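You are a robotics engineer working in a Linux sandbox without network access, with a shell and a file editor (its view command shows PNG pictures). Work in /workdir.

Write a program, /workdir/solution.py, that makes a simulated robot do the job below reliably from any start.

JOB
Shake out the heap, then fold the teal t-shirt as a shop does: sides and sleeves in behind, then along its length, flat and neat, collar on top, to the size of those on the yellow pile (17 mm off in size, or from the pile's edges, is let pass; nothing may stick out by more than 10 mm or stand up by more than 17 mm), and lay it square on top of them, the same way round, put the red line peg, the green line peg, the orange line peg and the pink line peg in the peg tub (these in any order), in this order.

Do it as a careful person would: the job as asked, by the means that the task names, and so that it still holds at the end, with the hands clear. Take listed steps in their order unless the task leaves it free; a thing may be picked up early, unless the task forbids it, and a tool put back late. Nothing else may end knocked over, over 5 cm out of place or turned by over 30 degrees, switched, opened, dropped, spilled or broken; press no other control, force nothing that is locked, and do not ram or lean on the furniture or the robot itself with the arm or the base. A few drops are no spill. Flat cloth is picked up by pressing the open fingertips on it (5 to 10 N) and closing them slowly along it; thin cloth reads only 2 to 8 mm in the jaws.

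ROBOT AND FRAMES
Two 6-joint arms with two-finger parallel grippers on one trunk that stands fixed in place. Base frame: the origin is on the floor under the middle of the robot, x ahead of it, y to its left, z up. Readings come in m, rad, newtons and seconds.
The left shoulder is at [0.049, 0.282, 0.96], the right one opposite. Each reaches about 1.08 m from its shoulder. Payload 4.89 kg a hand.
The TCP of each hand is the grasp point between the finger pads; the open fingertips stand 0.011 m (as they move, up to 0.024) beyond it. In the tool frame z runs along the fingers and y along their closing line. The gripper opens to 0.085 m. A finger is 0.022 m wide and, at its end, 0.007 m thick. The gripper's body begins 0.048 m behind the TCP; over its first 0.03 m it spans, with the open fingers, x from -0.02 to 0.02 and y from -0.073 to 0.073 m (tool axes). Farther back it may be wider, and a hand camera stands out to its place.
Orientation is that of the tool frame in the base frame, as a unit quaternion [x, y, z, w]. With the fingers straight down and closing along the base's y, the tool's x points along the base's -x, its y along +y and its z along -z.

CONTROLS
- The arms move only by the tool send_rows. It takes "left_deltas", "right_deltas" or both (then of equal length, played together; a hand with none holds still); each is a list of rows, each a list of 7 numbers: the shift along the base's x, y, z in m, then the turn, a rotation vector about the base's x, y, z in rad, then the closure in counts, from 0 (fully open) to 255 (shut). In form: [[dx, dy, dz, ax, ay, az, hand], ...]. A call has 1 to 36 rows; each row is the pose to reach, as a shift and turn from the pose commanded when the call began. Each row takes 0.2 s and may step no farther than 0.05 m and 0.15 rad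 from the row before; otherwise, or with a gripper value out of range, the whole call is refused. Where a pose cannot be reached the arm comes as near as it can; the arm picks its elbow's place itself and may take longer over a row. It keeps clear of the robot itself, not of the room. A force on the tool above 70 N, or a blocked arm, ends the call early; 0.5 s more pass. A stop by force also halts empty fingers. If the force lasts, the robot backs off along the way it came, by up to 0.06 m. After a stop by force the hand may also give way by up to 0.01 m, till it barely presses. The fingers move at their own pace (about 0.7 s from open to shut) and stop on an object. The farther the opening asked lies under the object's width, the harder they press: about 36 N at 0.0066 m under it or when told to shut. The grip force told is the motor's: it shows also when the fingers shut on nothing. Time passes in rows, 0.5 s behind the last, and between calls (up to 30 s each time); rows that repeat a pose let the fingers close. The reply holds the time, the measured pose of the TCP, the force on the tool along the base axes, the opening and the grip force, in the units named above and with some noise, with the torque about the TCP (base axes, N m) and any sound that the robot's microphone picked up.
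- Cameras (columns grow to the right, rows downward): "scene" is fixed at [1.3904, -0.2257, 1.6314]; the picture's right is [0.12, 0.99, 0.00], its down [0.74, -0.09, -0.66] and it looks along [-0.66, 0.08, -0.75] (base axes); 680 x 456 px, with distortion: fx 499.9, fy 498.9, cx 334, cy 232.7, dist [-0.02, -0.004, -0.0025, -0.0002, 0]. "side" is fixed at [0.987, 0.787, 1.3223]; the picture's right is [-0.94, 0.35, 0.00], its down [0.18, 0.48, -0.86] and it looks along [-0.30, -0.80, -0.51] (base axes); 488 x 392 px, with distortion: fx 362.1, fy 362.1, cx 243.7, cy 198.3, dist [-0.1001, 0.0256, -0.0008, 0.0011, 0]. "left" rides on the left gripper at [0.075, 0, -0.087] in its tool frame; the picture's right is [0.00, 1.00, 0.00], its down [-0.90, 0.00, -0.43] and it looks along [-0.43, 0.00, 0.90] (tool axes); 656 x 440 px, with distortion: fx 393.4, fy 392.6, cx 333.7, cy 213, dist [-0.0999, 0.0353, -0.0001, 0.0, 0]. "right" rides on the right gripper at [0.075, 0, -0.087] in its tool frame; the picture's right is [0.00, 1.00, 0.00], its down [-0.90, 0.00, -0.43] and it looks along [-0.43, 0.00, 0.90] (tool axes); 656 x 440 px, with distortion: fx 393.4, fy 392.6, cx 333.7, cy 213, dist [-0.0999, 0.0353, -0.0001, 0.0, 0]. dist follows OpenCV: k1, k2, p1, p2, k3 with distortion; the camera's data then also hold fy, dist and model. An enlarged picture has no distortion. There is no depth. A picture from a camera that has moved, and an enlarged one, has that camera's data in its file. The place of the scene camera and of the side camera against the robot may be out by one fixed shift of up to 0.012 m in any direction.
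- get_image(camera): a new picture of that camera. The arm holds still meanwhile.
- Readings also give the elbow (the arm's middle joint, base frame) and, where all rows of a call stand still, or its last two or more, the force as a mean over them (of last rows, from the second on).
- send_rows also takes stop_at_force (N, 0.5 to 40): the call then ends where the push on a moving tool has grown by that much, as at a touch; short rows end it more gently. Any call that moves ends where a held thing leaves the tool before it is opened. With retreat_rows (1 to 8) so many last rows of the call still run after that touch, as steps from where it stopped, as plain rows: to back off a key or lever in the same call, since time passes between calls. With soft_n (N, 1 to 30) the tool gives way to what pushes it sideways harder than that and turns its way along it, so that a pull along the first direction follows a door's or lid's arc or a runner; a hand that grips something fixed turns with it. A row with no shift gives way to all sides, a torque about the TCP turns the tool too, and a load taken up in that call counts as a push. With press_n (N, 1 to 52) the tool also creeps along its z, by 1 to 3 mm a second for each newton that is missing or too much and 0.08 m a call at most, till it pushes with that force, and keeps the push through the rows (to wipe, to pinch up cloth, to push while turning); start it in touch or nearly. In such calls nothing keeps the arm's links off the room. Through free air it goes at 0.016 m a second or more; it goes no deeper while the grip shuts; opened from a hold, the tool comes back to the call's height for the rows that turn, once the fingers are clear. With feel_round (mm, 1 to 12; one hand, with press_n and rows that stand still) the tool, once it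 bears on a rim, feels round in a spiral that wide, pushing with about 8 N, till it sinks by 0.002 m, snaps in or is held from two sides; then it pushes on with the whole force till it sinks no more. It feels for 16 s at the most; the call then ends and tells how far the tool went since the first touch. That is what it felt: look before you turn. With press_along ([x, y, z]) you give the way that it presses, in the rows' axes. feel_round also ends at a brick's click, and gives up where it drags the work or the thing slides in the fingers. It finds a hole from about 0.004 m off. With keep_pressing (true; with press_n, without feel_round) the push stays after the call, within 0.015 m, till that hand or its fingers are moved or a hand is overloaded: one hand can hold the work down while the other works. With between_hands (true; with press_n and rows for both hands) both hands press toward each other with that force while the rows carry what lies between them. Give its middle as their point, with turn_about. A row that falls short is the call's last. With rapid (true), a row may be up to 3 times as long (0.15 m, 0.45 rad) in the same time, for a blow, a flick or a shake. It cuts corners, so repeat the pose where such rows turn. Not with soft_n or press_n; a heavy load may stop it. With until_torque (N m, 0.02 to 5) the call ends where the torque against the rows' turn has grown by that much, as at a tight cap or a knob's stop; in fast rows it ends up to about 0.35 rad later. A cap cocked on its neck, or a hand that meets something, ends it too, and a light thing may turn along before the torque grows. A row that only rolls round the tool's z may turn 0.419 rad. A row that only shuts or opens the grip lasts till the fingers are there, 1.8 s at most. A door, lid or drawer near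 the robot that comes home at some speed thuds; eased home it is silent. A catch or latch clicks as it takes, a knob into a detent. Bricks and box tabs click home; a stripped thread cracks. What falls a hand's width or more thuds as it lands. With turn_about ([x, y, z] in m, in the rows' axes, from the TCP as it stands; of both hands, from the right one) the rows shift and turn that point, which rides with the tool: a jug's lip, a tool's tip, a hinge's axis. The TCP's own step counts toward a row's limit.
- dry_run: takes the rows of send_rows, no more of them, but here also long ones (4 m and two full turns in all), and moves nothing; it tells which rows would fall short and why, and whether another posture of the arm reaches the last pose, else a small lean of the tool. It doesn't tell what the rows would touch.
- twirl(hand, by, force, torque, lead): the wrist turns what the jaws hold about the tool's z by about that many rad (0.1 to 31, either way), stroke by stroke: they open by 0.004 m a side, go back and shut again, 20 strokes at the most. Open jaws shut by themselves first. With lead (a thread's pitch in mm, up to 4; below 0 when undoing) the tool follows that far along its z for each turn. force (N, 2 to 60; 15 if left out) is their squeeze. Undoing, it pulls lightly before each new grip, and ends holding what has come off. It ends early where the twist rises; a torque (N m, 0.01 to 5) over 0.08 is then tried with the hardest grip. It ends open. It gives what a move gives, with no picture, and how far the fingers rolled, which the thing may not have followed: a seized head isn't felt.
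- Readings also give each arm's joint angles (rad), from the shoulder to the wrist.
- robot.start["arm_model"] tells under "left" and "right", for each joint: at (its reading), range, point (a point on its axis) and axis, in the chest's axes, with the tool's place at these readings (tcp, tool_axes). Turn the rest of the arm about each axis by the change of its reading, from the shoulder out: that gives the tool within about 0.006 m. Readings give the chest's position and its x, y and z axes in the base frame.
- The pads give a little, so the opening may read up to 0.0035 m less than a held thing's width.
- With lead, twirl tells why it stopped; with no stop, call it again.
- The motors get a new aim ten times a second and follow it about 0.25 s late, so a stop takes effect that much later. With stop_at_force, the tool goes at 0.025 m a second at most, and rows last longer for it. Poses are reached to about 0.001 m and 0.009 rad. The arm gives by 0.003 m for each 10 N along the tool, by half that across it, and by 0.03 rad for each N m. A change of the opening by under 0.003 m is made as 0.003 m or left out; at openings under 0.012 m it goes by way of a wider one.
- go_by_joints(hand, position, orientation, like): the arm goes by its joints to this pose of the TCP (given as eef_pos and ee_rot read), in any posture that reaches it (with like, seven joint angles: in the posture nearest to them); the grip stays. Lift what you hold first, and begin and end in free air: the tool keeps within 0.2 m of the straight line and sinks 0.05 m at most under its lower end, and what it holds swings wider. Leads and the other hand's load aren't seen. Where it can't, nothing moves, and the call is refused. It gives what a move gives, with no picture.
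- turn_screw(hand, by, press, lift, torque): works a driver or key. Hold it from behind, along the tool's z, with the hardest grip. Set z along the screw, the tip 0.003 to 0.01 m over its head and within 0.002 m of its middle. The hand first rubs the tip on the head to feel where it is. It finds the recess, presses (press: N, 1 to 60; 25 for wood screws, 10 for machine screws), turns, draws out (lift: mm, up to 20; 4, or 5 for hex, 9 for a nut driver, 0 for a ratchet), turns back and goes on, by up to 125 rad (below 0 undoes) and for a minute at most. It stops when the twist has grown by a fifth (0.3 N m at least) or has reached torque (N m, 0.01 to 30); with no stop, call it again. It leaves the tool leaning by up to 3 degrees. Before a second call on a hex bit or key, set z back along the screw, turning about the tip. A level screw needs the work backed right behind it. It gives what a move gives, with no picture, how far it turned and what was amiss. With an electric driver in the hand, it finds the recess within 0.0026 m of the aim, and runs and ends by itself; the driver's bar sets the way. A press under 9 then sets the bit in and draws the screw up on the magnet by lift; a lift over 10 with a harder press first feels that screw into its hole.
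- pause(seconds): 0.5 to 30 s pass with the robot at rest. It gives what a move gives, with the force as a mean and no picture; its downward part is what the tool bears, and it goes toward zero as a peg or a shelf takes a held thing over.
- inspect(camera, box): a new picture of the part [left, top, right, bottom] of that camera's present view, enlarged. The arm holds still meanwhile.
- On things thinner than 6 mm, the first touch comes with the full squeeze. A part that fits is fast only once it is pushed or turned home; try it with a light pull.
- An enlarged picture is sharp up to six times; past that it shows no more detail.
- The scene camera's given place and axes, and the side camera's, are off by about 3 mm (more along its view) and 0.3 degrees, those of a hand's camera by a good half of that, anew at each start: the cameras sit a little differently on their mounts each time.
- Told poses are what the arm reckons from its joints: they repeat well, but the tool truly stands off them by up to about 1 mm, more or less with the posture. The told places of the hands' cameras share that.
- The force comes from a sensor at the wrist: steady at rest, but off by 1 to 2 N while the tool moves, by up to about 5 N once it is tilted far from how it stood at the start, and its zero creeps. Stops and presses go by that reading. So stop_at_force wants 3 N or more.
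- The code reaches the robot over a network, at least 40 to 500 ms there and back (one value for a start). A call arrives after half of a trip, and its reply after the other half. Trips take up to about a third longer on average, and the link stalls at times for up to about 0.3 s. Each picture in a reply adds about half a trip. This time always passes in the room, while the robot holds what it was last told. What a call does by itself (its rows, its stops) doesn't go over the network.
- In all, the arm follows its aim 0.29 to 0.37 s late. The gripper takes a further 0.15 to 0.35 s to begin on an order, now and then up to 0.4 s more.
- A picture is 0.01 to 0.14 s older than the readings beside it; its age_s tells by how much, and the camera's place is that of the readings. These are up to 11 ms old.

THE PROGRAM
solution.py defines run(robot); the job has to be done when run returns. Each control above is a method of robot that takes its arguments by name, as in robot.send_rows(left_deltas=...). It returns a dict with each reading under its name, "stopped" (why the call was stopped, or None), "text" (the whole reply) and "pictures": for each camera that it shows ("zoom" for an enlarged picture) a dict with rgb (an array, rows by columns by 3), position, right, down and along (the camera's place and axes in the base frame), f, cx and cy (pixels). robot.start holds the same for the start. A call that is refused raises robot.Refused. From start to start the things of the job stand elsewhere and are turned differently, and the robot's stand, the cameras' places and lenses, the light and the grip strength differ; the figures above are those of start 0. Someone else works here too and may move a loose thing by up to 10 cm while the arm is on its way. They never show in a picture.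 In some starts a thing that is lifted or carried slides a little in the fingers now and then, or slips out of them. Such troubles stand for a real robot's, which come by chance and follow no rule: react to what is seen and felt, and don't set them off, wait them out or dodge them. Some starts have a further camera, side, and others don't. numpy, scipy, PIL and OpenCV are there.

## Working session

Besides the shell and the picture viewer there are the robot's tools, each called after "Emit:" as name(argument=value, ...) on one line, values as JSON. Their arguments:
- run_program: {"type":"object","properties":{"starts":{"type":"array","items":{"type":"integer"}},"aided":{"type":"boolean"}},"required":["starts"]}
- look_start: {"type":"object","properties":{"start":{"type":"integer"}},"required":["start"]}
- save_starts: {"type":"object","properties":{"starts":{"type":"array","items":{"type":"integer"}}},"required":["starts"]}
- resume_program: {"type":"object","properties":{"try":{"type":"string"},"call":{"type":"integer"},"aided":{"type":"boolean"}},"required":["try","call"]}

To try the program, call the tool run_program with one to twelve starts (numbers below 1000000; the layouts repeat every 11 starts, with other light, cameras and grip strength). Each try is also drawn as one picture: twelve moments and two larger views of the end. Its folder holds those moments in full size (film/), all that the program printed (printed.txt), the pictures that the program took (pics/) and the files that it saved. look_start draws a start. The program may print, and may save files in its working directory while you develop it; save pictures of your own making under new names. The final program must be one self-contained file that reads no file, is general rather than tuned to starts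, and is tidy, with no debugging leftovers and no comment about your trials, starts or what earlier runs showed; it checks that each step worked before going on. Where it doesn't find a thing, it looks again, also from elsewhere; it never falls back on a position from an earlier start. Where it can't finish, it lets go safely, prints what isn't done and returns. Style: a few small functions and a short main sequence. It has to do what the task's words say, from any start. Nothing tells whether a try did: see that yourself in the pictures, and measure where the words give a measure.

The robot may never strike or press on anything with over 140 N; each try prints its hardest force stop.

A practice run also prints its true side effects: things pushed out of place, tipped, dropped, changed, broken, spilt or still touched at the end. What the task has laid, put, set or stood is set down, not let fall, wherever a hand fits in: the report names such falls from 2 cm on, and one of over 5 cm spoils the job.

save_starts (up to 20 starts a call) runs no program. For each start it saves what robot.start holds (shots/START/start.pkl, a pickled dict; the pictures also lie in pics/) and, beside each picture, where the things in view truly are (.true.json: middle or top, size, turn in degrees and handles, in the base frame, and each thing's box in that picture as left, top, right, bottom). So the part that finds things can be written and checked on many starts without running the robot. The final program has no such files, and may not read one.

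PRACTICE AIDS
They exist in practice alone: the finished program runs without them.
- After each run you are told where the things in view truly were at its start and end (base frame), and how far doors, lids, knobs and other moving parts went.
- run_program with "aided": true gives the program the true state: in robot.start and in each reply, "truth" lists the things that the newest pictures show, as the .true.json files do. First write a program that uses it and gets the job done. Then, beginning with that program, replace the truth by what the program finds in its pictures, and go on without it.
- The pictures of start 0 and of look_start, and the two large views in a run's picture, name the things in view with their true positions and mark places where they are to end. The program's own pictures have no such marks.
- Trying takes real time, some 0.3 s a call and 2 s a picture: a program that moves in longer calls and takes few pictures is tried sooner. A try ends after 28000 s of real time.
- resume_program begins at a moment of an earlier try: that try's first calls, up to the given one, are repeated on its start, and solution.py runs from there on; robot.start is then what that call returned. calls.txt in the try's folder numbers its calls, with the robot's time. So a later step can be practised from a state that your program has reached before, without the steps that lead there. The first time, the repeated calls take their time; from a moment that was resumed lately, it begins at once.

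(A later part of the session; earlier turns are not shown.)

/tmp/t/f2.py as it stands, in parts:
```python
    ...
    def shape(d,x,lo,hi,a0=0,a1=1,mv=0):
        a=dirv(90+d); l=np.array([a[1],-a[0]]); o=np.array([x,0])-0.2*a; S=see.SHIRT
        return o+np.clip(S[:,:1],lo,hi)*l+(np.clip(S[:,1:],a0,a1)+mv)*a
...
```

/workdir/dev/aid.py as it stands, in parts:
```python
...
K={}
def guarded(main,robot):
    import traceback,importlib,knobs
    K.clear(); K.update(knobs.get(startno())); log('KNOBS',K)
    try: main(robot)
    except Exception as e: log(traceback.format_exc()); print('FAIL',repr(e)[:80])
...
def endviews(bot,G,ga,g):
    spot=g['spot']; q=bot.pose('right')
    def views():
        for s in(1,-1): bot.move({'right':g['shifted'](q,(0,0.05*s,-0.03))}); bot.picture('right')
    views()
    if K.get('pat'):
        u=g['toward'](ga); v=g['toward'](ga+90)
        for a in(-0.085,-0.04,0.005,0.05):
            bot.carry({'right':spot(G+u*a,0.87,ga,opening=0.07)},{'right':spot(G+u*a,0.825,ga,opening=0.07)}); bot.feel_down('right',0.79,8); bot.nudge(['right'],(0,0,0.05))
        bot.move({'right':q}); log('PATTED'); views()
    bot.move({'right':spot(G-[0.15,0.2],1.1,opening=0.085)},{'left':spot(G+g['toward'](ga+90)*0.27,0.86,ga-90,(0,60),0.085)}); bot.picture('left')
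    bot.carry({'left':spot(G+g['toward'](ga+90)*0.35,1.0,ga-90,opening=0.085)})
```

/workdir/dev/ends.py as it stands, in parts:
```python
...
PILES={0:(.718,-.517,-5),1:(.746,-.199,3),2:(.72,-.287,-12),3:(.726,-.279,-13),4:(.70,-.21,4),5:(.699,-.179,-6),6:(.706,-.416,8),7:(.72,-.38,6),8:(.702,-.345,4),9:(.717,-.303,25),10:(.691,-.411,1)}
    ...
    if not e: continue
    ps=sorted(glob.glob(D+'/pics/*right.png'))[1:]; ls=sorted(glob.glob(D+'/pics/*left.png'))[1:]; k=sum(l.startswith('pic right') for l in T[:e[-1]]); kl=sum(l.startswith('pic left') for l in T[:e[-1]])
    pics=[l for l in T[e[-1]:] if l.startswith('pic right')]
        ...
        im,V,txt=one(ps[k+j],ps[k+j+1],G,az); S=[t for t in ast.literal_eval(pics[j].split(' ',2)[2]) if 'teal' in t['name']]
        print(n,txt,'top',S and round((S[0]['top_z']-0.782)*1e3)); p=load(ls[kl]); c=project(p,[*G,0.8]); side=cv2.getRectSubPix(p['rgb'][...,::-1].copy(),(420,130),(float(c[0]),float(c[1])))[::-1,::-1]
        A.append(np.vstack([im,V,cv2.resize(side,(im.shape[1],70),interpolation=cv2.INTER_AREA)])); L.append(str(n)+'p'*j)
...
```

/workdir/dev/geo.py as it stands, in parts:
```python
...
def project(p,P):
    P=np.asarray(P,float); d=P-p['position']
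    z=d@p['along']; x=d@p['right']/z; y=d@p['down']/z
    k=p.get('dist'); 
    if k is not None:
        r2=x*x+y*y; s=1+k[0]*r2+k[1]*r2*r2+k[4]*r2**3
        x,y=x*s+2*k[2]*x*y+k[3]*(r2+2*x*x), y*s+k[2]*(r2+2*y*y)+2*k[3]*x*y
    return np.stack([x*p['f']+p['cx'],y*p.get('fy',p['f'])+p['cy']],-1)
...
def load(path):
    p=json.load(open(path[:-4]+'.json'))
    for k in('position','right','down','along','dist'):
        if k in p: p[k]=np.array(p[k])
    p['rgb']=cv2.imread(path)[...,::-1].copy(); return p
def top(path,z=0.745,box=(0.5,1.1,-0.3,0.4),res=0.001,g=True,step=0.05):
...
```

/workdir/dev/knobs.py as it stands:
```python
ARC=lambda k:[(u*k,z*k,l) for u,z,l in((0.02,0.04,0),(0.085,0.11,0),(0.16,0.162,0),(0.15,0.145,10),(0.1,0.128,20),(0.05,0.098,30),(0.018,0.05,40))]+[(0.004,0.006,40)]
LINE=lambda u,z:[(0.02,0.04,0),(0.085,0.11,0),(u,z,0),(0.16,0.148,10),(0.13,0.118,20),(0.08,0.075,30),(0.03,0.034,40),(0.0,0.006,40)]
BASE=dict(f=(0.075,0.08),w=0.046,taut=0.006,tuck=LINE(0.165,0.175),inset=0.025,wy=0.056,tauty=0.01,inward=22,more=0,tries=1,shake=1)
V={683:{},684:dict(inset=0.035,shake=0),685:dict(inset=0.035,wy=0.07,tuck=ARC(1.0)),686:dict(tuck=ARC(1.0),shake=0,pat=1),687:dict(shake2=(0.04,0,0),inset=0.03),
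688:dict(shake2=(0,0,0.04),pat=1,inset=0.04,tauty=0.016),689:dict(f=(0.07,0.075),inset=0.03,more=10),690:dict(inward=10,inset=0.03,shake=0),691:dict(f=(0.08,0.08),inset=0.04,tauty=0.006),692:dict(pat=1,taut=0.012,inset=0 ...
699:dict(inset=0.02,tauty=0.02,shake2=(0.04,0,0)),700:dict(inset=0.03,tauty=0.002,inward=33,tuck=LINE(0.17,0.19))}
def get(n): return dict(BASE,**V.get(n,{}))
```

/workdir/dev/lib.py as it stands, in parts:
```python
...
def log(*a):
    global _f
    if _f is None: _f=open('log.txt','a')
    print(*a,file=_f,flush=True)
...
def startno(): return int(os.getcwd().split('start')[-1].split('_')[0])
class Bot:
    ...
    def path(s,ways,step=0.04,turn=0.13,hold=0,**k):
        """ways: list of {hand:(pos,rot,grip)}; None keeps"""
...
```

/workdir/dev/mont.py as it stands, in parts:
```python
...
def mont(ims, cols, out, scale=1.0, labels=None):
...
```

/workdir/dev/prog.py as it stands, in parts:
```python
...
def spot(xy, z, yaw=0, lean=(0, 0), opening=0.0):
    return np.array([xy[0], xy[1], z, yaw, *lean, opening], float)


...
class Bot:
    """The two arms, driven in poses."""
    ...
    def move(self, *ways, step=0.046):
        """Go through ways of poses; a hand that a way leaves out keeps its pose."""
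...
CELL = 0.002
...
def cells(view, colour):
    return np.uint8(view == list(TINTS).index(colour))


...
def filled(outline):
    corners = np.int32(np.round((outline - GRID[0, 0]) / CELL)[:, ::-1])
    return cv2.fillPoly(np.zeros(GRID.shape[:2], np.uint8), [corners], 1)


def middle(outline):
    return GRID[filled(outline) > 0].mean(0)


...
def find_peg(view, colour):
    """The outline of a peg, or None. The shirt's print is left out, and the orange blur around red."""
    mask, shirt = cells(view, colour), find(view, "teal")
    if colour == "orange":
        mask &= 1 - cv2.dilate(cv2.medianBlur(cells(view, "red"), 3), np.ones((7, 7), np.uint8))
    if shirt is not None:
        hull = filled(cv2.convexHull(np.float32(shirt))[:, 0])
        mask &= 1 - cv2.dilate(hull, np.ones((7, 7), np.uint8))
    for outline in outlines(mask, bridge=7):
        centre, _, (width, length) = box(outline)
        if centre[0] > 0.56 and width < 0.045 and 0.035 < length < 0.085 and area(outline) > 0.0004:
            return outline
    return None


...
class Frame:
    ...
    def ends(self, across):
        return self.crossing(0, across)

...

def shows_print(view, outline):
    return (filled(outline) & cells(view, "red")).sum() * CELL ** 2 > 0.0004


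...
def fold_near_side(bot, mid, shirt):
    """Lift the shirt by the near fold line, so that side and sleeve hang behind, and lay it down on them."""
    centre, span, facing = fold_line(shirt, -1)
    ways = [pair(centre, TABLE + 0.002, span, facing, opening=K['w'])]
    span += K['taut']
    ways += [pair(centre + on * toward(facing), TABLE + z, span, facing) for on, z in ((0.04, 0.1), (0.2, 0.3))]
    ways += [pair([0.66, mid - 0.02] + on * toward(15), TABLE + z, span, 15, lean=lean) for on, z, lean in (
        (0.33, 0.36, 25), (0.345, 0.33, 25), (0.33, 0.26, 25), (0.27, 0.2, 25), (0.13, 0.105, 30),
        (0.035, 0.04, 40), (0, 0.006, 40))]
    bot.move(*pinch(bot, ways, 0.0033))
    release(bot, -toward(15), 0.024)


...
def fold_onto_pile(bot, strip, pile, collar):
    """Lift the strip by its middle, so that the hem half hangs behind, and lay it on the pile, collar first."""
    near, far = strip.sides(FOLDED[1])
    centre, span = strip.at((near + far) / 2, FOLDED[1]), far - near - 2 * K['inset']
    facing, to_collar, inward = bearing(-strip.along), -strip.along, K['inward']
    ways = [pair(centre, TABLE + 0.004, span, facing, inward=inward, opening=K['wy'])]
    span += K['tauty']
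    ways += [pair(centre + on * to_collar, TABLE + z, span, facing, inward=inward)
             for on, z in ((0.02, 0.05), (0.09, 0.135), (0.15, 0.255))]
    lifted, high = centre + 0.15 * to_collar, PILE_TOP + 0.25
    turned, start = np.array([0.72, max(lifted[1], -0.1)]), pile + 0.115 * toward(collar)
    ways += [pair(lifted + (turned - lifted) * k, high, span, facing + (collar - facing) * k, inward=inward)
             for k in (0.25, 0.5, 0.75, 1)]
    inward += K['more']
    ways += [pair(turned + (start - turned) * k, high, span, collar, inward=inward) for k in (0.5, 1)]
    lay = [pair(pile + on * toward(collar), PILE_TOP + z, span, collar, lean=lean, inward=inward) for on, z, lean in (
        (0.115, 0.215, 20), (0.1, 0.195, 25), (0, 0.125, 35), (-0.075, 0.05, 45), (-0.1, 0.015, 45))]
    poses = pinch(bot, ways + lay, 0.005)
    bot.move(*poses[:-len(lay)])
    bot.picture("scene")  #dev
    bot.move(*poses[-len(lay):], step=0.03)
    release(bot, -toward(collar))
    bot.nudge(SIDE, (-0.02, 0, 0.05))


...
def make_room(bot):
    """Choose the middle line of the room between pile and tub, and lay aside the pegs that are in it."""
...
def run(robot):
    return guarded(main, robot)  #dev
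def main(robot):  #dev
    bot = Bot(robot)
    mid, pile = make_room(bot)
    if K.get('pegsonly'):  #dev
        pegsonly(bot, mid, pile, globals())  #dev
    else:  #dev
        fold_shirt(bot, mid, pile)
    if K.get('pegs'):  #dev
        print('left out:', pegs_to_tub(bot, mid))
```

View /workdir/v/a.png

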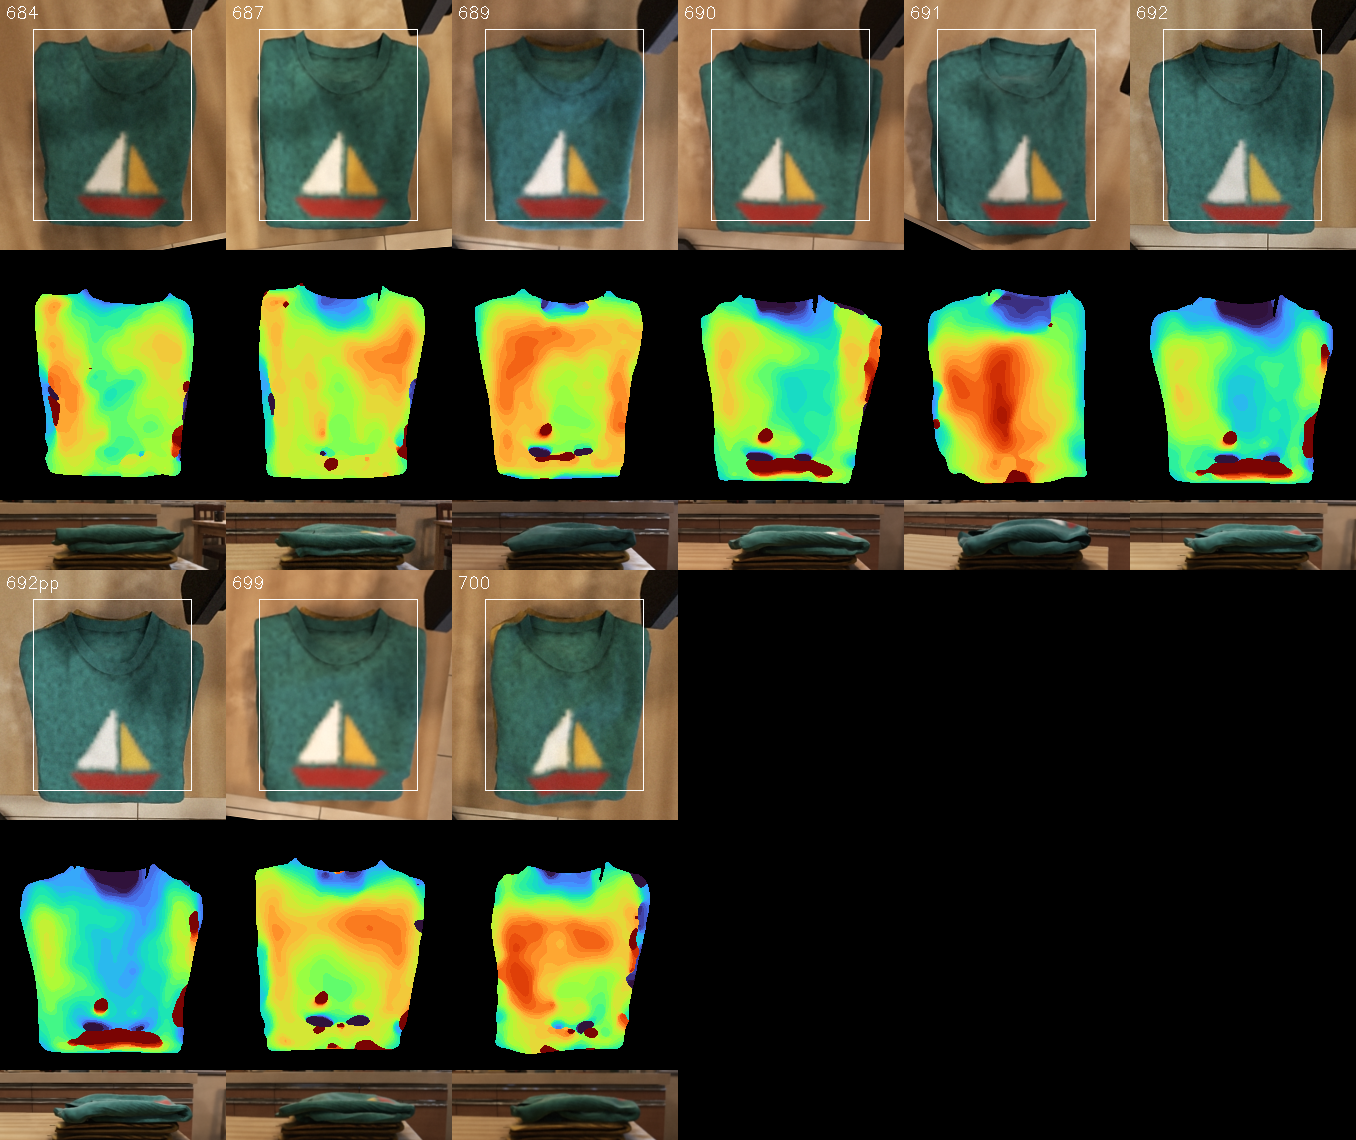

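```bash
cd /workdir; cat > dev/surv.py <<'E'
"""survey pictures that go with log lines: python3 surv.py TAG index cols run..."""
import sys,glob; sys.path.insert(0,'/workdir/dev')
from geo import *; from mont import *
def at(D,tag,idx):
    T=open(D+'/log.txt').read().splitlines(); e=[i for i,l in enumerate(T) if l.startswith(tag+' ')]; out=[]
    for i in (e if idx=='all' else [e[int(j)] for j in idx.split(',') if int(j)<len(e)]):
        k=[sum(l.startswith('pic '+c) for l in T[:i]) for c in('left','right')]
        out.append([load(sorted(glob.glob(D+f'/pics/*{c}.png'))[j]) for c,j in zip(('left','right'),k)])
    return out
if __name__=='__main__':
    A=[];L=[]
    for D in sorted(sum([glob.glob(f'/workdir/runs/{a}') for a in sys.argv[4:]],[])):
        for j,(l,r) in enumerate(at(D,sys.argv[1],sys.argv[2])):
            mid=(l['position'][1]+r['position'][1])/2; res=0.002
            A.append(np.hstack([top(l,0.746,(0.54,1.13,mid,mid+0.28),res,False),top(r,0.746,(0.54,1.13,mid-0.3,mid),res,False)])); L.append(D.split('start')[-1]+'.'+str(j))
    mont(A,int(sys.argv[3]),'/workdir/v/a.png',1,L)
E
rm -f v/a.png; python3 dev/surv.py FIT 1,2,3 6 013_start68[34] 013_start69[19] 013_start68[67] 013_start700; for n in 685 686 688; do echo == $n; tail -n 14 runs/013_start$n/log.txt | cut -c1-200 | grep -v PLAN; done
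```

```text
== 685
[t=202.9 dt=1.1 real=9.9] L [ 0.614 -0.192  0.838] [ 77. -44. -22.] w=0.0255 F=[-1.7, -0.8, -1.5] R [ 0.586 -0.317  0.839] [ 77. -44.  22.] w=0.0263 F=[0.2, -1.9, -0.3] stop=None
[t=204.3 dt=1.4 real=4.0] L [ 0.595 -0.193  0.889] [ 77. -44. -22.] w=0.0255 F=[-1.7, -0.7, -1.1] R [ 0.565 -0.318  0.889] [ 77. -44.  22.] w=0.0263 F=[0.2, -1.8, 0.4] stop=None
[t=206.5 dt=2.2 real=3.8] L [0.624 0.018 0.958] [ 77. -22. -11.] w=0.0848 F=[-1.3, -1.1, -0.8] R [ 0.624 -0.384  0.958] [ 77. -22.  11.] w=0.0851 F=[0.3, -0.8, 0.0] stop=None
[t=209.9 dt=3.4 real=6.9] L [0.55  0.299 1.15 ] [ 0. -0.  0.] w=0.0848 F=[0.1, 0.4, -0.8] R [ 0.717 -0.283  1.062] [ -0.   0. -11.] w=0.0851 F=[0.1, 0.1, -0.2] stop=None
pic right [{'name': 'teal t-shirt', 'centre': [0.701, -0.28, 0.795], 'corners': [[0.63, -0.177, 0.796], [0.59, -0.333, 0.804], [0.766, -0.409, 0.802], [0.81, -0.181, 0.763]], 'top_z': 0.819, 'own_corn
[t=211.5 dt=1.6 real=3.6] L [0.55  0.299 1.15 ] [ 0. -0.  0.] w=0.0848 F=[0.0, 0.1, -0.1] R [ 0.717 -0.233  1.032] [ -0.   0. -11.] w=0.0851 F=[-0.1, 0.0, -0.3] stop=None
pic right [{'name': 'teal t-shirt', 'centre': [0.701, -0.28, 0.795], 'corners': [[0.63, -0.177, 0.796], [0.59, -0.333, 0.804], [0.766, -0.409, 0.802], [0.81, -0.181, 0.763]], 'top_z': 0.819, 'own_corn
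[t=213.3 dt=1.8 real=3.5] L [0.55  0.299 1.15 ] [ 0. -0.  0.] w=0.0848 F=[-0.1, 0.0, -0.4] R [ 0.717 -0.333  1.032] [ -0.   0. -11.] w=0.0851 F=[-0.1, 0.6, 0.0] stop=None
pic right [{'name': 'teal t-shirt', 'centre': [0.701, -0.28, 0.795], 'corners': [[0.63, -0.177, 0.796], [0.59, -0.333, 0.804], [0.766, -0.409, 0.802], [0.81, -0.181, 0.763]], 'top_z': 0.819, 'own_corn
[t=218.6 dt=5.3 real=7.0] L [ 0.785 -0.02   0.859] [-103.    0.   60.] w=0.0848 F=[0.6, -0.2, -0.9] R [ 0.574 -0.484  1.1  ] [-0. -0.  0.] w=0.0851 F=[-0.1, -0.4, 0.3] stop=None
pic left [{'name': 'teal t-shirt', 'centre': [0.701, -0.28, 0.795], 'corners': [[0.63, -0.177, 0.796], [0.59, -0.333, 0.804], [0.766, -0.409, 0.802], [0.81, -0.181, 0.763]], 'top_z': 0.819, 'own_corne
[t=220.6 dt=2.0 real=4.6] L [0.804 0.058 0.996] [-103.    0.   33.] w=0.0848 F=[0.2, -0.5, -0.9] R [ 0.574 -0.483  1.1  ] [-0. -0.  0.] w=0.0851 F=[0.0, 0.0, 0.4] stop=None
== 686
[t=191.4 dt=1.4 real=5.7] L [0.55 0.3  1.15] [0. 0. 0.] w=0.0852 F=[0.5, 0.2, 1.0] R [ 0.749 -0.208  0.817] [ 3.  0. -0.] w=0.0701 F=[0.1, 0.8, 0.0] stop=None
[t=193.6 dt=2.2 real=13.2] L [0.55 0.3  1.15] [0. 0. 0.] w=0.0852 F=[0.5, 0.1, 0.4] R [ 0.748 -0.207  0.783] [ 3.  0. -0.] w=0.0703 F=[0.6, 0.9, 2.1] stop=None
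[t=194.7 dt=1.1 real=9.8] L [0.55 0.3  1.15] [0. 0. 0.] w=0.0852 F=[0.6, 0.0, 0.6] R [ 0.748 -0.207  0.832] [ 3.  0. -0.] w=0.0701 F=[0.1, 0.6, -0.8] stop=None
[t=196.7 dt=2.0 real=6.9] L [0.55 0.3  1.15] [0. 0. 0.] w=0.0852 F=[0.5, 0.2, 0.1] R [ 0.691 -0.211  1.062] [ -0.  -0. -11.] w=0.0852 F=[0.8, -0.4, -0.8] stop=None
PATTED
[t=197.9 dt=1.2 real=1.6] L [0.55 0.3  1.15] [0. 0. 0.] w=0.0852 F=[0.6, 0.7, 0.7] R [ 0.693 -0.16   1.033] [ -1.  -0. -11.] w=0.0852 F=[0.6, 0.9, -0.4] stop=None
pic right [{'name': 'teal t-shirt', 'centre': [0.685, -0.211, 0.793], 'corners': [[0.75, -0.088, 0.793], [0.585, -0.122, 0.792], [0.588, -0.304, 0.797], [0.787, -0.312, 0.794]], 'top_z': 0.829, 'own_c
[t=199.4 dt=1.5 real=3.9] L [0.55 0.3  1.15] [0. 0. 0.] w=0.0852 F=[0.2, 0.9, 0.5] R [ 0.691 -0.261  1.032] [ -0.  -0. -11.] w=0.0852 F=[1.4, 0.5, -0.5] stop=None
pic right [{'name': 'teal t-shirt', 'centre': [0.685, -0.211, 0.793], 'corners': [[0.75, -0.088, 0.793], [0.585, -0.122, 0.792], [0.588, -0.304, 0.797], [0.787, -0.312, 0.794]], 'top_z': 0.829, 'own_c
[t=204.3 dt=4.9 real=6.6] L [0.684 0.06  0.86 ] [-87.   0.  60.] w=0.0848 F=[1.7, 2.1, -0.4] R [ 0.549 -0.41   1.1  ] [ 0. -0. -0.] w=0.0852 F=[0.6, 0.5, -0.1] stop=None
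pic left [{'name': 'teal t-shirt', 'centre': [0.685, -0.211, 0.793], 'corners': [[0.75, -0.088, 0.793], [0.585, -0.122, 0.792], [0.588, -0.304, 0.797], [0.787, -0.312, 0.794]], 'top_z': 0.829, 'own_co
[t=206.3 dt=2.0 real=4.9] L [0.679 0.139 0.993] [-87.   0.  22.] w=0.0852 F=[0.9, 0.9, -0.4] R [ 0.549 -0.409  1.1  ] [ 0. -0. -0.] w=0.0852 F=[0.2, 1.0, -0.4] stop=None
== 688
[t=41.0 dt=2.7 real=26.9] L [0.679 0.187 1.096] [ 0.  0. -0.] w=0.0048 F=[-0.1, -0.8, -0.1] R [ 0.68  -0.186  1.1  ] [-0. -0.  0.] w=0.0067 F=[-0.1, 0.1, -0.2] stop=None
[t=42.1 dt=1.1 real=9.8] L [0.68  0.196 1.101] [-0. -0. -0.] w=0.0048 F=[0.1, -1.4, -0.6] R [ 0.68  -0.196  1.1  ] [-0. -0.  0.] w=0.0067 F=[-0.1, 1.2, 0.1] stop=None
[t=43.2 dt=1.1 real=9.5] L [0.68  0.206 1.099] [ 0. -0.  0.] w=0.0048 F=[-0.1, -1.9, -0.1] R [ 0.68  -0.205  1.099] [-0.  0. -0.] w=0.0072 F=[0.1, 1.5, -0.2] stop=None
[t=44.6 dt=1.4 real=17.0] L [0.68  0.216 1.1  ] [-0.  0.  0.] w=0.0043 F=[-0.1, 0.3, -0.3] R [ 0.68  -0.217  1.1  ] [ 0. -0. -0.] w=0.0000 F=[0.2, -0.1, 0.1] stop=stopped in row 1 (right hand): the he
[t=45.7 dt=1.1 real=7.3] L [0.68  0.216 1.1  ] [-0.  0.  0.] w=0.0043 F=[-0.1, -0.1, -0.2] R [ 0.68  -0.217  1.1  ] [ 0. -0. -0.] w=0.0000 F=[0.1, -0.3, -0.3] stop=None
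[t=48.8 dt=3.1 real=25.8] L [0.721 0.13  0.791] [-0. -0. -0.] w=0.0043 F=[0.2, 0.1, 0.8] R [ 0.72 -0.13  0.79] [ 0. -0. -0.] w=0.0000 F=[0.3, -0.2, 0.7] stop=None
[t=50.1 dt=1.3 real=14.0] L [0.719 0.13  0.794] [-0. -0. -0.] w=0.0264 F=[0.2, 0.1, 0.0] R [ 0.72  -0.13   0.794] [ 0. -0. -0.] w=0.0260 F=[0.2, -0.9, -0.2] stop=None
[t=51.3 dt=1.2 real=9.2] L [0.72  0.13  0.836] [-0. -0. -0.] w=0.0264 F=[0.0, 0.3, -0.1] R [ 0.72  -0.13   0.836] [ 0. -0. -0.] w=0.0260 F=[0.1, -0.4, 0.3] stop=None
```

View /workdir/v/a.png

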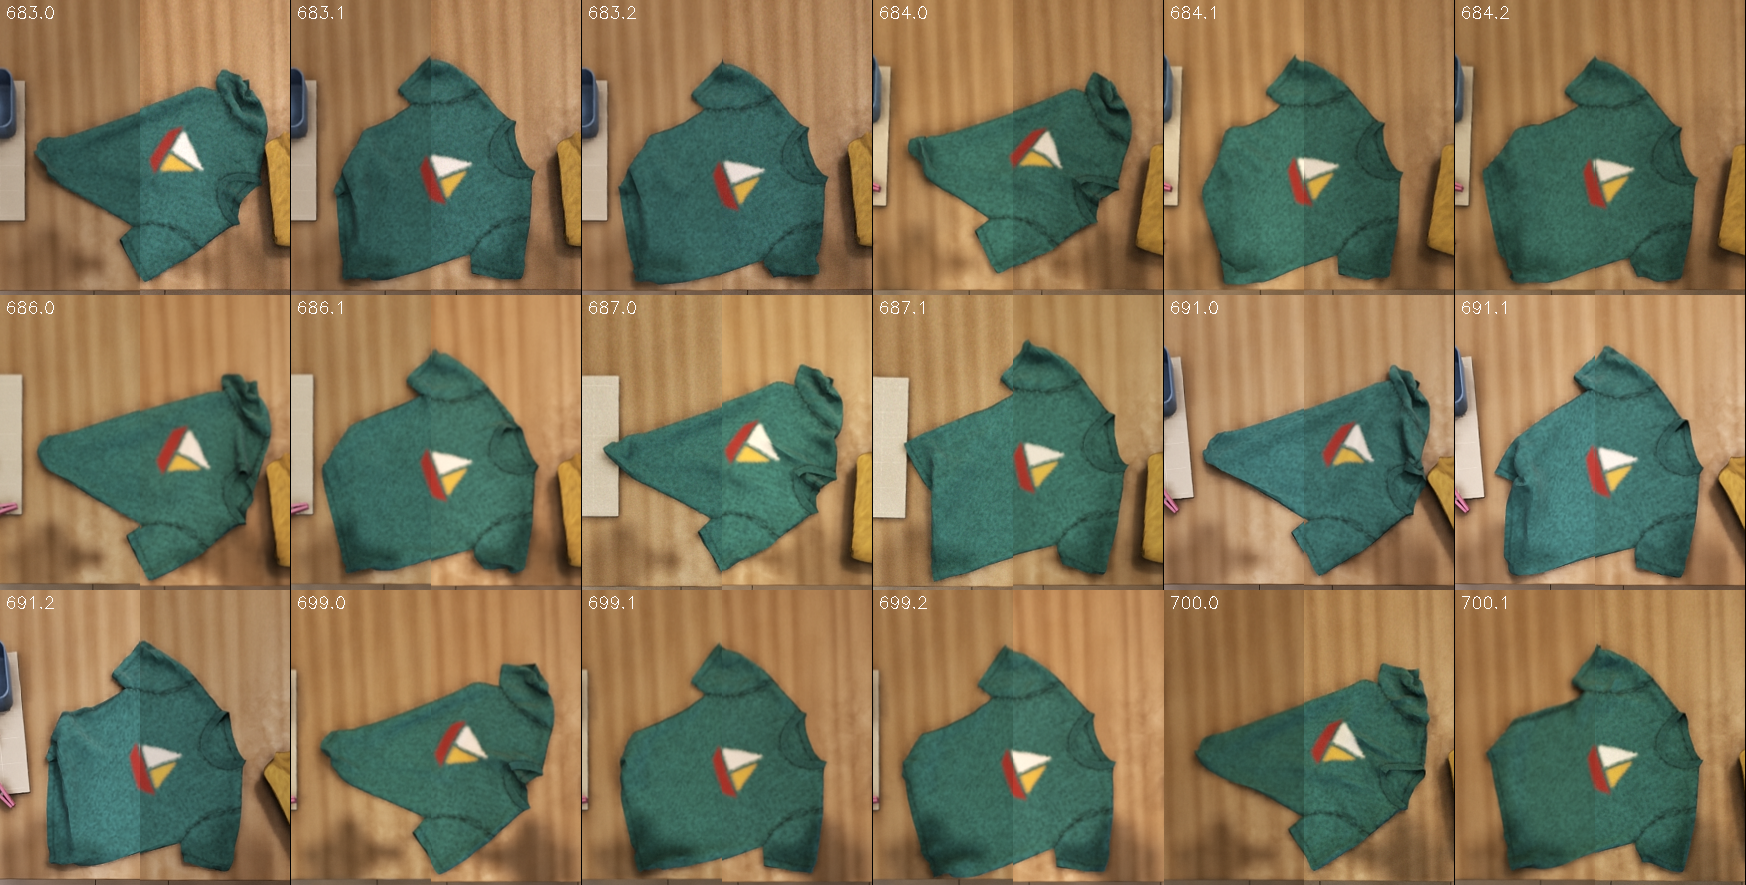

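```bash
cd /workdir; rm -f v/a.png; python3 dev/surv.py FIT2 0 5 '013*'; mv v/a.png v/b.png; python3 dev/surv.py STRIP 0 5 '013*'; python3 -c "
import cv2,numpy as np
a=cv2.imread('v/a.png');b=cv2.imread('v/b.png'); h=a.shape[0]//2
cv2.imwrite('v/a.png',np.vstack([b[:h],a[:h][:30],a[:h][110:],b[h:],a[h:][110:]]))"
```

```text
Traceback (most recent call last):
  File "<string>", line 4, in <module>
    cv2.imwrite('v/a.png',np.vstack([b[:h],a[:h][:30],a[:h][110:],b[h:],a[h:][110:]]))
                          ~~~~~~~~~^^^^^^^^^^^^^^^^^^^^^^^^^^^^^^^^^^^^^^^^^^^^^^^^^^
ValueError: all the input array dimensions except for the concatenation axis must match exactly, but along dimension 1, the array at index 0 has size 1455 and the array at index 1 has size 1450
```

View /workdir/v/a.png

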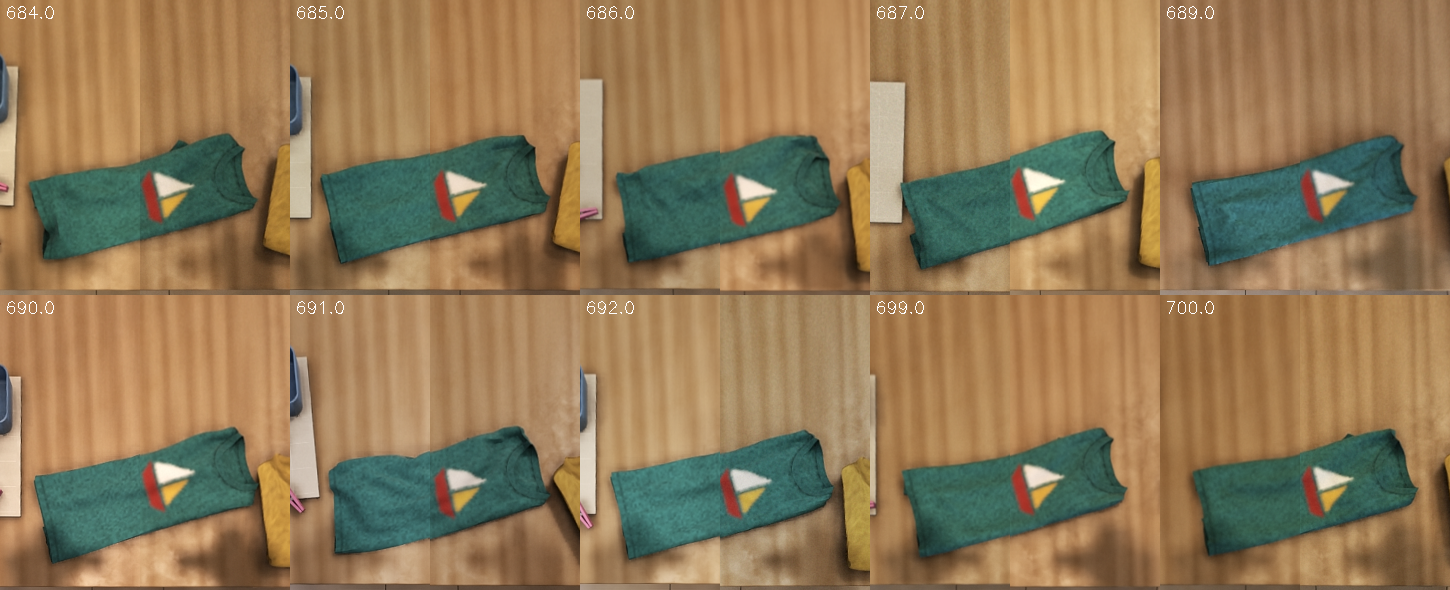

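View /workdir/v/b.png

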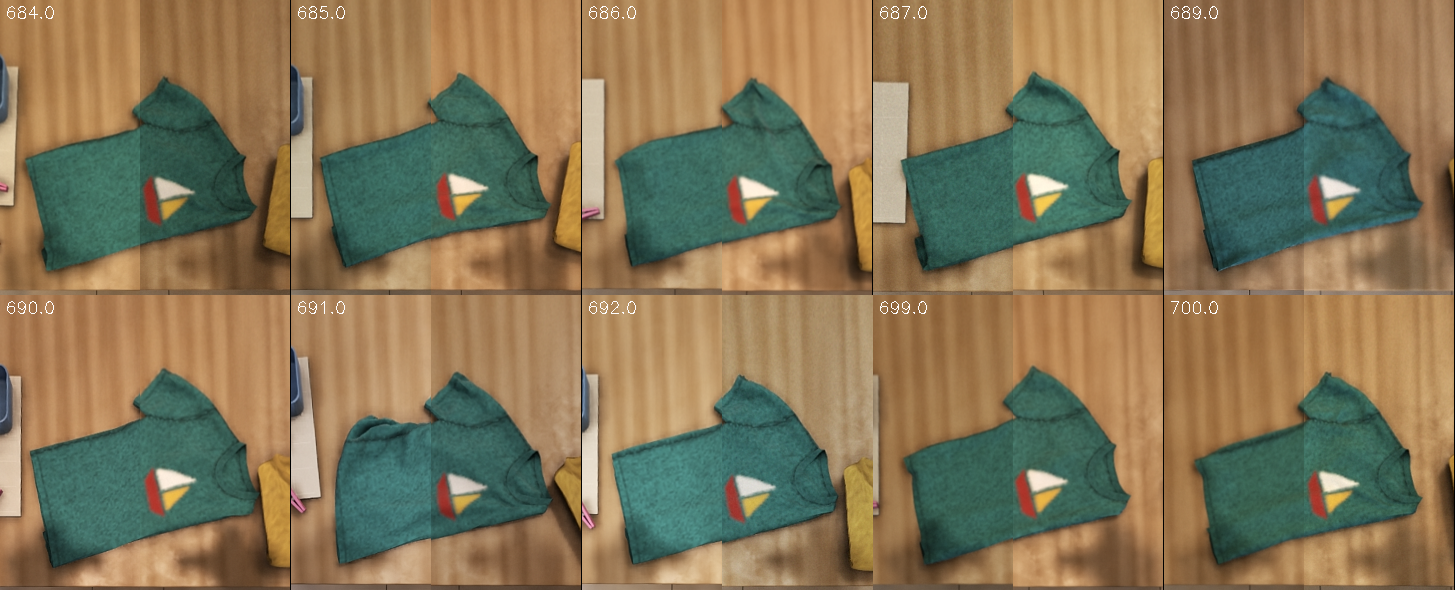

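```bash
cd /workdir; cat > dev/hang.py <<'E'
import sys,glob; sys.path.insert(0,'/workdir/dev')
from geo import *; from mont import *; from ends import PILES
A=[];L=[]
for D in sorted(sum([glob.glob(f'/workdir/runs/{a}') for a in sys.argv[1:]],[])):
    s=sorted(glob.glob(D+'/pics/*scene.png'))
    if len(s)<2: continue
    n=int(D.split('start')[-1]); x,y,a=PILES[n%11]; p=load(s[-1]); c=project(p,[x+0.115*np.cos(np.radians(a)),y+0.115*np.sin(np.radians(a)),0.92])
    A.append(cv2.resize(cv2.getRectSubPix(p['rgb'][...,::-1].copy(),(170,170),(float(c[0]),float(c[1]))),None,fx=1.7,fy=1.7,interpolation=cv2.INTER_CUBIC)); L.append(D.split('/')[-1])
mont(A,5,'/workdir/v/a.png',1,L)
E
rm -f v/a.png; python3 dev/hang.py '013*'; python3 - <<'E'
import sys,glob; sys.path.insert(0,'/workdir/dev')
from geo import *; from mont import *
A=[cv2.imread('/workdir/v/a.png')]
B=[cv2.resize(cv2.imread(sorted(glob.glob(f'/workdir/runs/013_start{n}/pics/*right.png'))[k]),None,fx=.7,fy=.7) for n,k in((685,-3),(686,-5),(686,-1))]
B=np.hstack(B); B=np.pad(B,((0,0),(0,A[0].shape[1]-B.shape[1]),(0,0))); cv2.imwrite('/workdir/v/a.png',np.vstack([A[0],B]))
E
grep -n "def startno" -A6 dev/lib.py; tail -n 32 runs/013_start700/calls.txt | cut -c1-110
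```

```text
29:def startno(): return int(os.getcwd().split('start')[-1].split('_')[0])
30-class Bot:
31-    def __init__(s,robot,grip=None):
32-        s.r=robot; s.last=robot.start; s.grip=grip or {h:(0 if robot.start[h+'_width']>0.03 else 255) for h in('left','right')}; s.t0=time.time()
33-    def pos(s,h): return np.array(s.last[h+'_eef_pos'])
34-    def rot(s,h): return Rot.from_quat(s.last[h+'_ee_rot'])
35-    def send(s,**k):
62 125.0 s send_rows
63 127.8 s send_rows
64 132.2 s send_rows
65 134.0 s send_rows
66 135.1 s send_rows
67 139.0 s send_rows
68 139.1 s get_image
69 139.3 s get_image
70 141.8 s send_rows
71 142.0 s get_image
72 142.2 s get_image
73 145.5 s send_rows
74 145.6 s get_image
75 145.9 s get_image
76 149.8 s send_rows
77 152.7 s send_rows
78 160.3 s send_rows
79 160.5 s get_image
80 165.3 s send_rows
81 167.1 s send_rows
82 168.1 s send_rows
83 169.3 s send_rows
84 171.5 s send_rows
85 175.3 s send_rows
86 175.4 s get_image
87 176.8 s send_rows
88 176.9 s get_image
89 178.3 s send_rows
90 178.5 s get_image
91 183.4 s send_rows
92 183.5 s get_image
93 185.2 s send_rows
```

View /workdir/v/a.png

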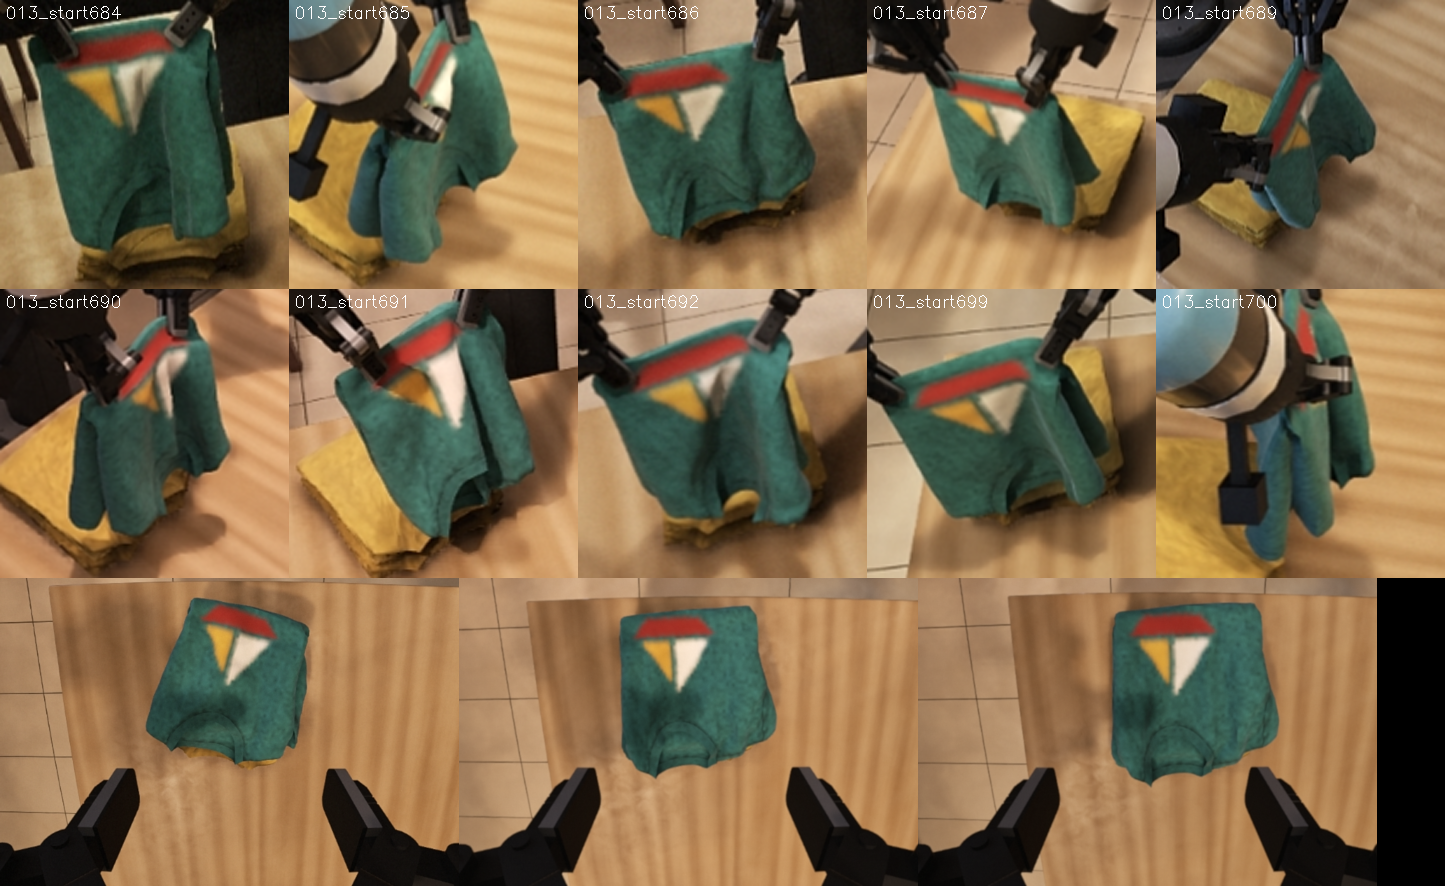

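```bash
cd /workdir; python3 - <<'E'
s=open('dev/prog.py').read()
s=s.replace('''def shows_print(view, outline):
    return (filled(outline) & cells(view, "red")).sum() * CELL ** 2 > 0.0004''','''def shows_print(view, outline):
    return (covered(outline) & cells(view, "red")).sum() * CELL ** 2 > 0.0004''')
s=s.replace('''        hull = filled(cv2.convexHull(np.float32(shirt))[:, 0])
        mask &= 1 - cv2.dilate(hull, np.ones((7, 7), np.uint8))''','''        mask &= 1 - cv2.dilate(covered(shirt), np.ones((7, 7), np.uint8))''')
s=s.replace('''def middle(outline):''','''def covered(outline):
    return filled(cv2.convexHull(np.float32(outline))[:, 0])


def middle(outline):''')
s=s.replace("(0.115, 0.215, 20), (0.1, 0.195, 25), (0, 0.125, 35), (-0.075, 0.05, 45), (-0.1, 0.015, 45))]","K['lay'])]")
s=s.replace("for on, z, lean in (\n        K['lay'])]","for on, z, lean in K['lay']]")
s=s.replace('''    bot = Bot(robot)
    mid, pile = make_room(bot)
''','''    bot = Bot(robot)
    if K.get('from'): return resumed(bot, globals())  #dev
    mid, pile = make_room(bot)
''')
open('dev/prog.py','w').write(s)
s=open('dev/aid.py').read()
s=s.replace("K.clear(); K.update(knobs.get(startno())); log('KNOBS',K)","""importlib.reload(knobs); K.clear()
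    if robot.start['t']>1:
        import json; Q=json.load(open('/workdir/dev/queue.json')); json.dump(Q[1:],open('/workdir/dev/queue.json','w')); K.update(knobs.BASE,**Q[0]); log('VARY',Q[0])
    else: K.update(knobs.get(startno())); log('VARY',knobs.V.get(startno()))
    log('KNOBS',K)""")
s=s.replace("    bot.move({'right':spot(G-[0.15,0.2]","    if not K.get('sideview'): return\n    bot.move({'right':spot(G-[0.15,0.2]")
s+='''
def resumed(bot,g):
    from ends import PILES
    *pile,collar=PILES[startno()%11]; pile=np.array(pile); mid=K['mid']
    if K['from']=='flat': g['fold_near_side'](bot,mid,g['spread'](bot,mid))
    if K['from'] in('flat','half'): g['fold_far_side'](bot,mid)
    if K['from']!='end': g['fold_onto_pile'](bot,g['see_strip'](bot,mid),pile,collar)
    g['misses'](bot,pile,collar); endviews(bot,pile,collar,g)
'''
open('dev/aid.py','w').write(s)
s=open('dev/knobs.py').read()
s=s.replace("tries=1,shake=1)","tries=1,shake=1,lay=((0.115,0.215,20),(0.1,0.195,25),(0.005,0.125,35),(-0.066,0.05,45),(-0.089,0.015,45)))")
open('dev/knobs.py','w').write(s)
s=open('dev/ends.py').read()
s=s.replace("""        print(n,txt,'top',S and round((S[0]['top_z']-0.782)*1e3)); p=load(ls[kl]);""","""        print(D.split('/')[-1][:3],n,txt,'top',S and round((S[0]['top_z']-0.782)*1e3),''.join(l[5:] for l in T if l.startswith('VARY')).replace("'",''),[l[14:] for l in T if l.startswith('PINCH 0 0.005')][-1:])
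        if kl>=len(ls): A.append(np.vstack([im,V])); L.append(D.split('/')[-1][:3]+' '+str(n)+'p'*j); continue
        p=load(ls[kl]);""")
s=s.replace("ps=sorted(glob.glob(D+'/pics/*right.png'))[1:]; ls=sorted(glob.glob(D+'/pics/*left.png'))[1:]","ps,ls=[sorted(glob.glob(D+f'/pics/*{c}.png'))[-sum(l.startswith('pic '+c) for l in T):] for c in('right','left')]")
open('dev/ends.py','w').write(s)
E
cp dev/prog.py solution.py; for n in 690 692 700 684; do grep ROOM runs/013_start$n/log.txt | tail -1; python3 - <<E
T=open('runs/013_start$n/log.txt').read().splitlines(); i=[k for k,l in enumerate(T) if l.startswith('STRIP')][0]
print($n,sum(l.startswith(('[t=','pic ')) for l in T[:i])-2)
E
done
python3 -c "
import json
Q=[dict(inset=i,tauty=t,inward=w) for i,t,w in((0.04,0.01,22),(0.05,0.01,33),(0.04,0.025,22))]
json.dump([dict(q,mid=-0.0,**{'from':'strip'}) for q in Q],open('/workdir/dev/queue.json','w'))"
```

```text
ROOM -0.01799999999999935 [ 0.70167131 -0.34633976] []
690 73
ROOM -0.08099999999999918 [ 0.69030076 -0.41582105] []
692 71
ROOM 0.0 [ 0.72189636 -0.38175831] []
700 73
ROOM 0.05300000000000049 [ 0.72461645 -0.28649894] []
684 82
```

```bash
cd /workdir; cat > dev/q.py <<'E'
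import sys,json
frm,mid=sys.argv[1],float(sys.argv[2]); Q=[dict(eval('dict(%s)'%a),mid=mid,**{'from':frm}) for a in sys.argv[3:]]
json.dump(Q,open('/workdir/dev/queue.json','w'))
E
python3 dev/q.py strip -0.018 inset=.04,tauty=.01,inward=22 inset=.05,tauty=.01,inward=33 inset=.04,tauty=.025,inward=22; sed -n 71,76p runs/013_start690/calls.txt
```

```text
71 138.7 s get_image
72 138.8 s get_image
73 141.8 s send_rows
74 141.9 s get_image
75 142.0 s get_image
76 148.1 s send_rows
```

Emit:
resume_program(try="013_start690", call=73, aided=true)

```text
start 690: the program ran to its end; ended at 175 s after 18 calls; force stops 0; side effects: none; picture: runs/014_start690/film.png
truly, at the start (base frame, m): teal t-shirt middle [0.993, -0.476, 0.772], its own corners (two of the hem, then the upper outer ends) [[0.992, -0.556, 0.741], [0.989, -0.483, 0.741], [1.095, -0.434, 0.741], [0.912, -0.526, 0.741]], the middle of its top edge [1.021, -0.394, 0.745], 20% lying open; red line peg middle [0.746, 0.395, 0.753], turned 61.0 degrees; tub top [0.905, 0.3, 0.752], turned -90.0 degrees; green line peg middle [0.765, 0.127, 0.748], turned -71.0 degrees; orange line peg middle [0.652, 0.326, 0.748], turned -8.0 degrees; pink line peg middle [0.717, 0.278, 0.756], turned -116.0 degrees; folded yellow t-shirt middle [0.702, -0.345, 0.771], turned -86.0 degrees; folded yellow t-shirt middle [0.709, -0.35, 0.75], turned -88.0 degrees; cream laundry board middle [0.83, 0.3, 0.744], turned -90.0 degrees; peg tub middle [0.905, 0.3, 0.77], turned -90.0 degrees
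truly, at the end (base frame, m): teal t-shirt middle [0.696, -0.342, 0.794], its own corners (two of the hem, then the upper outer ends) [[0.774, -0.303, 0.788], [0.786, -0.401, 0.783], [0.733, -0.295, 0.797], [0.764, -0.368, 0.792]], the middle of its top edge [0.81, -0.325, 0.783], 28% lying open; red line peg middle [0.746, 0.395, 0.753], turned 61.0 degrees; tub top [0.905, 0.3, 0.752], turned -90.0 degrees; green line peg middle [0.603, 0.429, 0.748], turned -88.0 degrees; orange line peg middle [0.652, 0.326, 0.748], turned -8.0 degrees; pink line peg middle [0.717, 0.278, 0.756], turned -116.0 degrees; folded yellow t-shirt middle [0.702, -0.345, 0.771], turned -86.0 degrees; folded yellow t-shirt middle [0.709, -0.35, 0.75], turned -88.0 degrees
```

```bash
ls /workdir/runs | tail -3
```

```text
013_start699
013_start700
014_start690
```

Emit:
resume_program(try="013_start690", call=73, aided=true)

```text
start 690: the program ran to its end; ended at 175 s after 18 calls; force stops 0; side effects: none; picture: runs/015_start690/film.png
truly, at the start (base frame, m): teal t-shirt middle [0.993, -0.476, 0.772], its own corners (two of the hem, then the upper outer ends) [[0.992, -0.556, 0.741], [0.989, -0.483, 0.741], [1.095, -0.434, 0.741], [0.912, -0.526, 0.741]], the middle of its top edge [1.021, -0.394, 0.745], 20% lying open; red line peg middle [0.746, 0.395, 0.753], turned 61.0 degrees; tub top [0.905, 0.3, 0.752], turned -90.0 degrees; green line peg middle [0.765, 0.127, 0.748], turned -71.0 degrees; orange line peg middle [0.652, 0.326, 0.748], turned -8.0 degrees; pink line peg middle [0.717, 0.278, 0.756], turned -116.0 degrees; folded yellow t-shirt middle [0.702, -0.345, 0.771], turned -86.0 degrees; folded yellow t-shirt middle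 [0.709, -0.35, 0.75], turned -88.0 degrees; cream laundry board middle [0.83, 0.3, 0.744], turned -90.0 degrees; peg tub middle [0.905, 0.3, 0.77], turned -90.0 degrees
truly, at the end (base frame, m): teal t-shirt middle [0.698, -0.344, 0.798], its own corners (two of the hem, then the upper outer ends) [[0.778, -0.313, 0.789], [0.798, -0.396, 0.789], [0.732, -0.303, 0.799], [0.756, -0.372, 0.811]], the middle of its top edge [0.802, -0.334, 0.783], 26% lying open; red line peg middle [0.746, 0.395, 0.753], turned 61.0 degrees; tub top [0.905, 0.3, 0.752], turned -90.0 degrees; green line peg middle [0.603, 0.429, 0.748], turned -88.0 degrees; orange line peg middle [0.652, 0.326, 0.748], turned -8.0 degrees; pink line peg middle [0.717, 0.278, 0.756], turned -116.0 degrees; folded yellow t-shirt middle [0.702, -0.345, 0.771], turned -86.0 degrees; folded yellow t-shirt middle [0.709, -0.35, 0.75], turned -88.0 degrees
```

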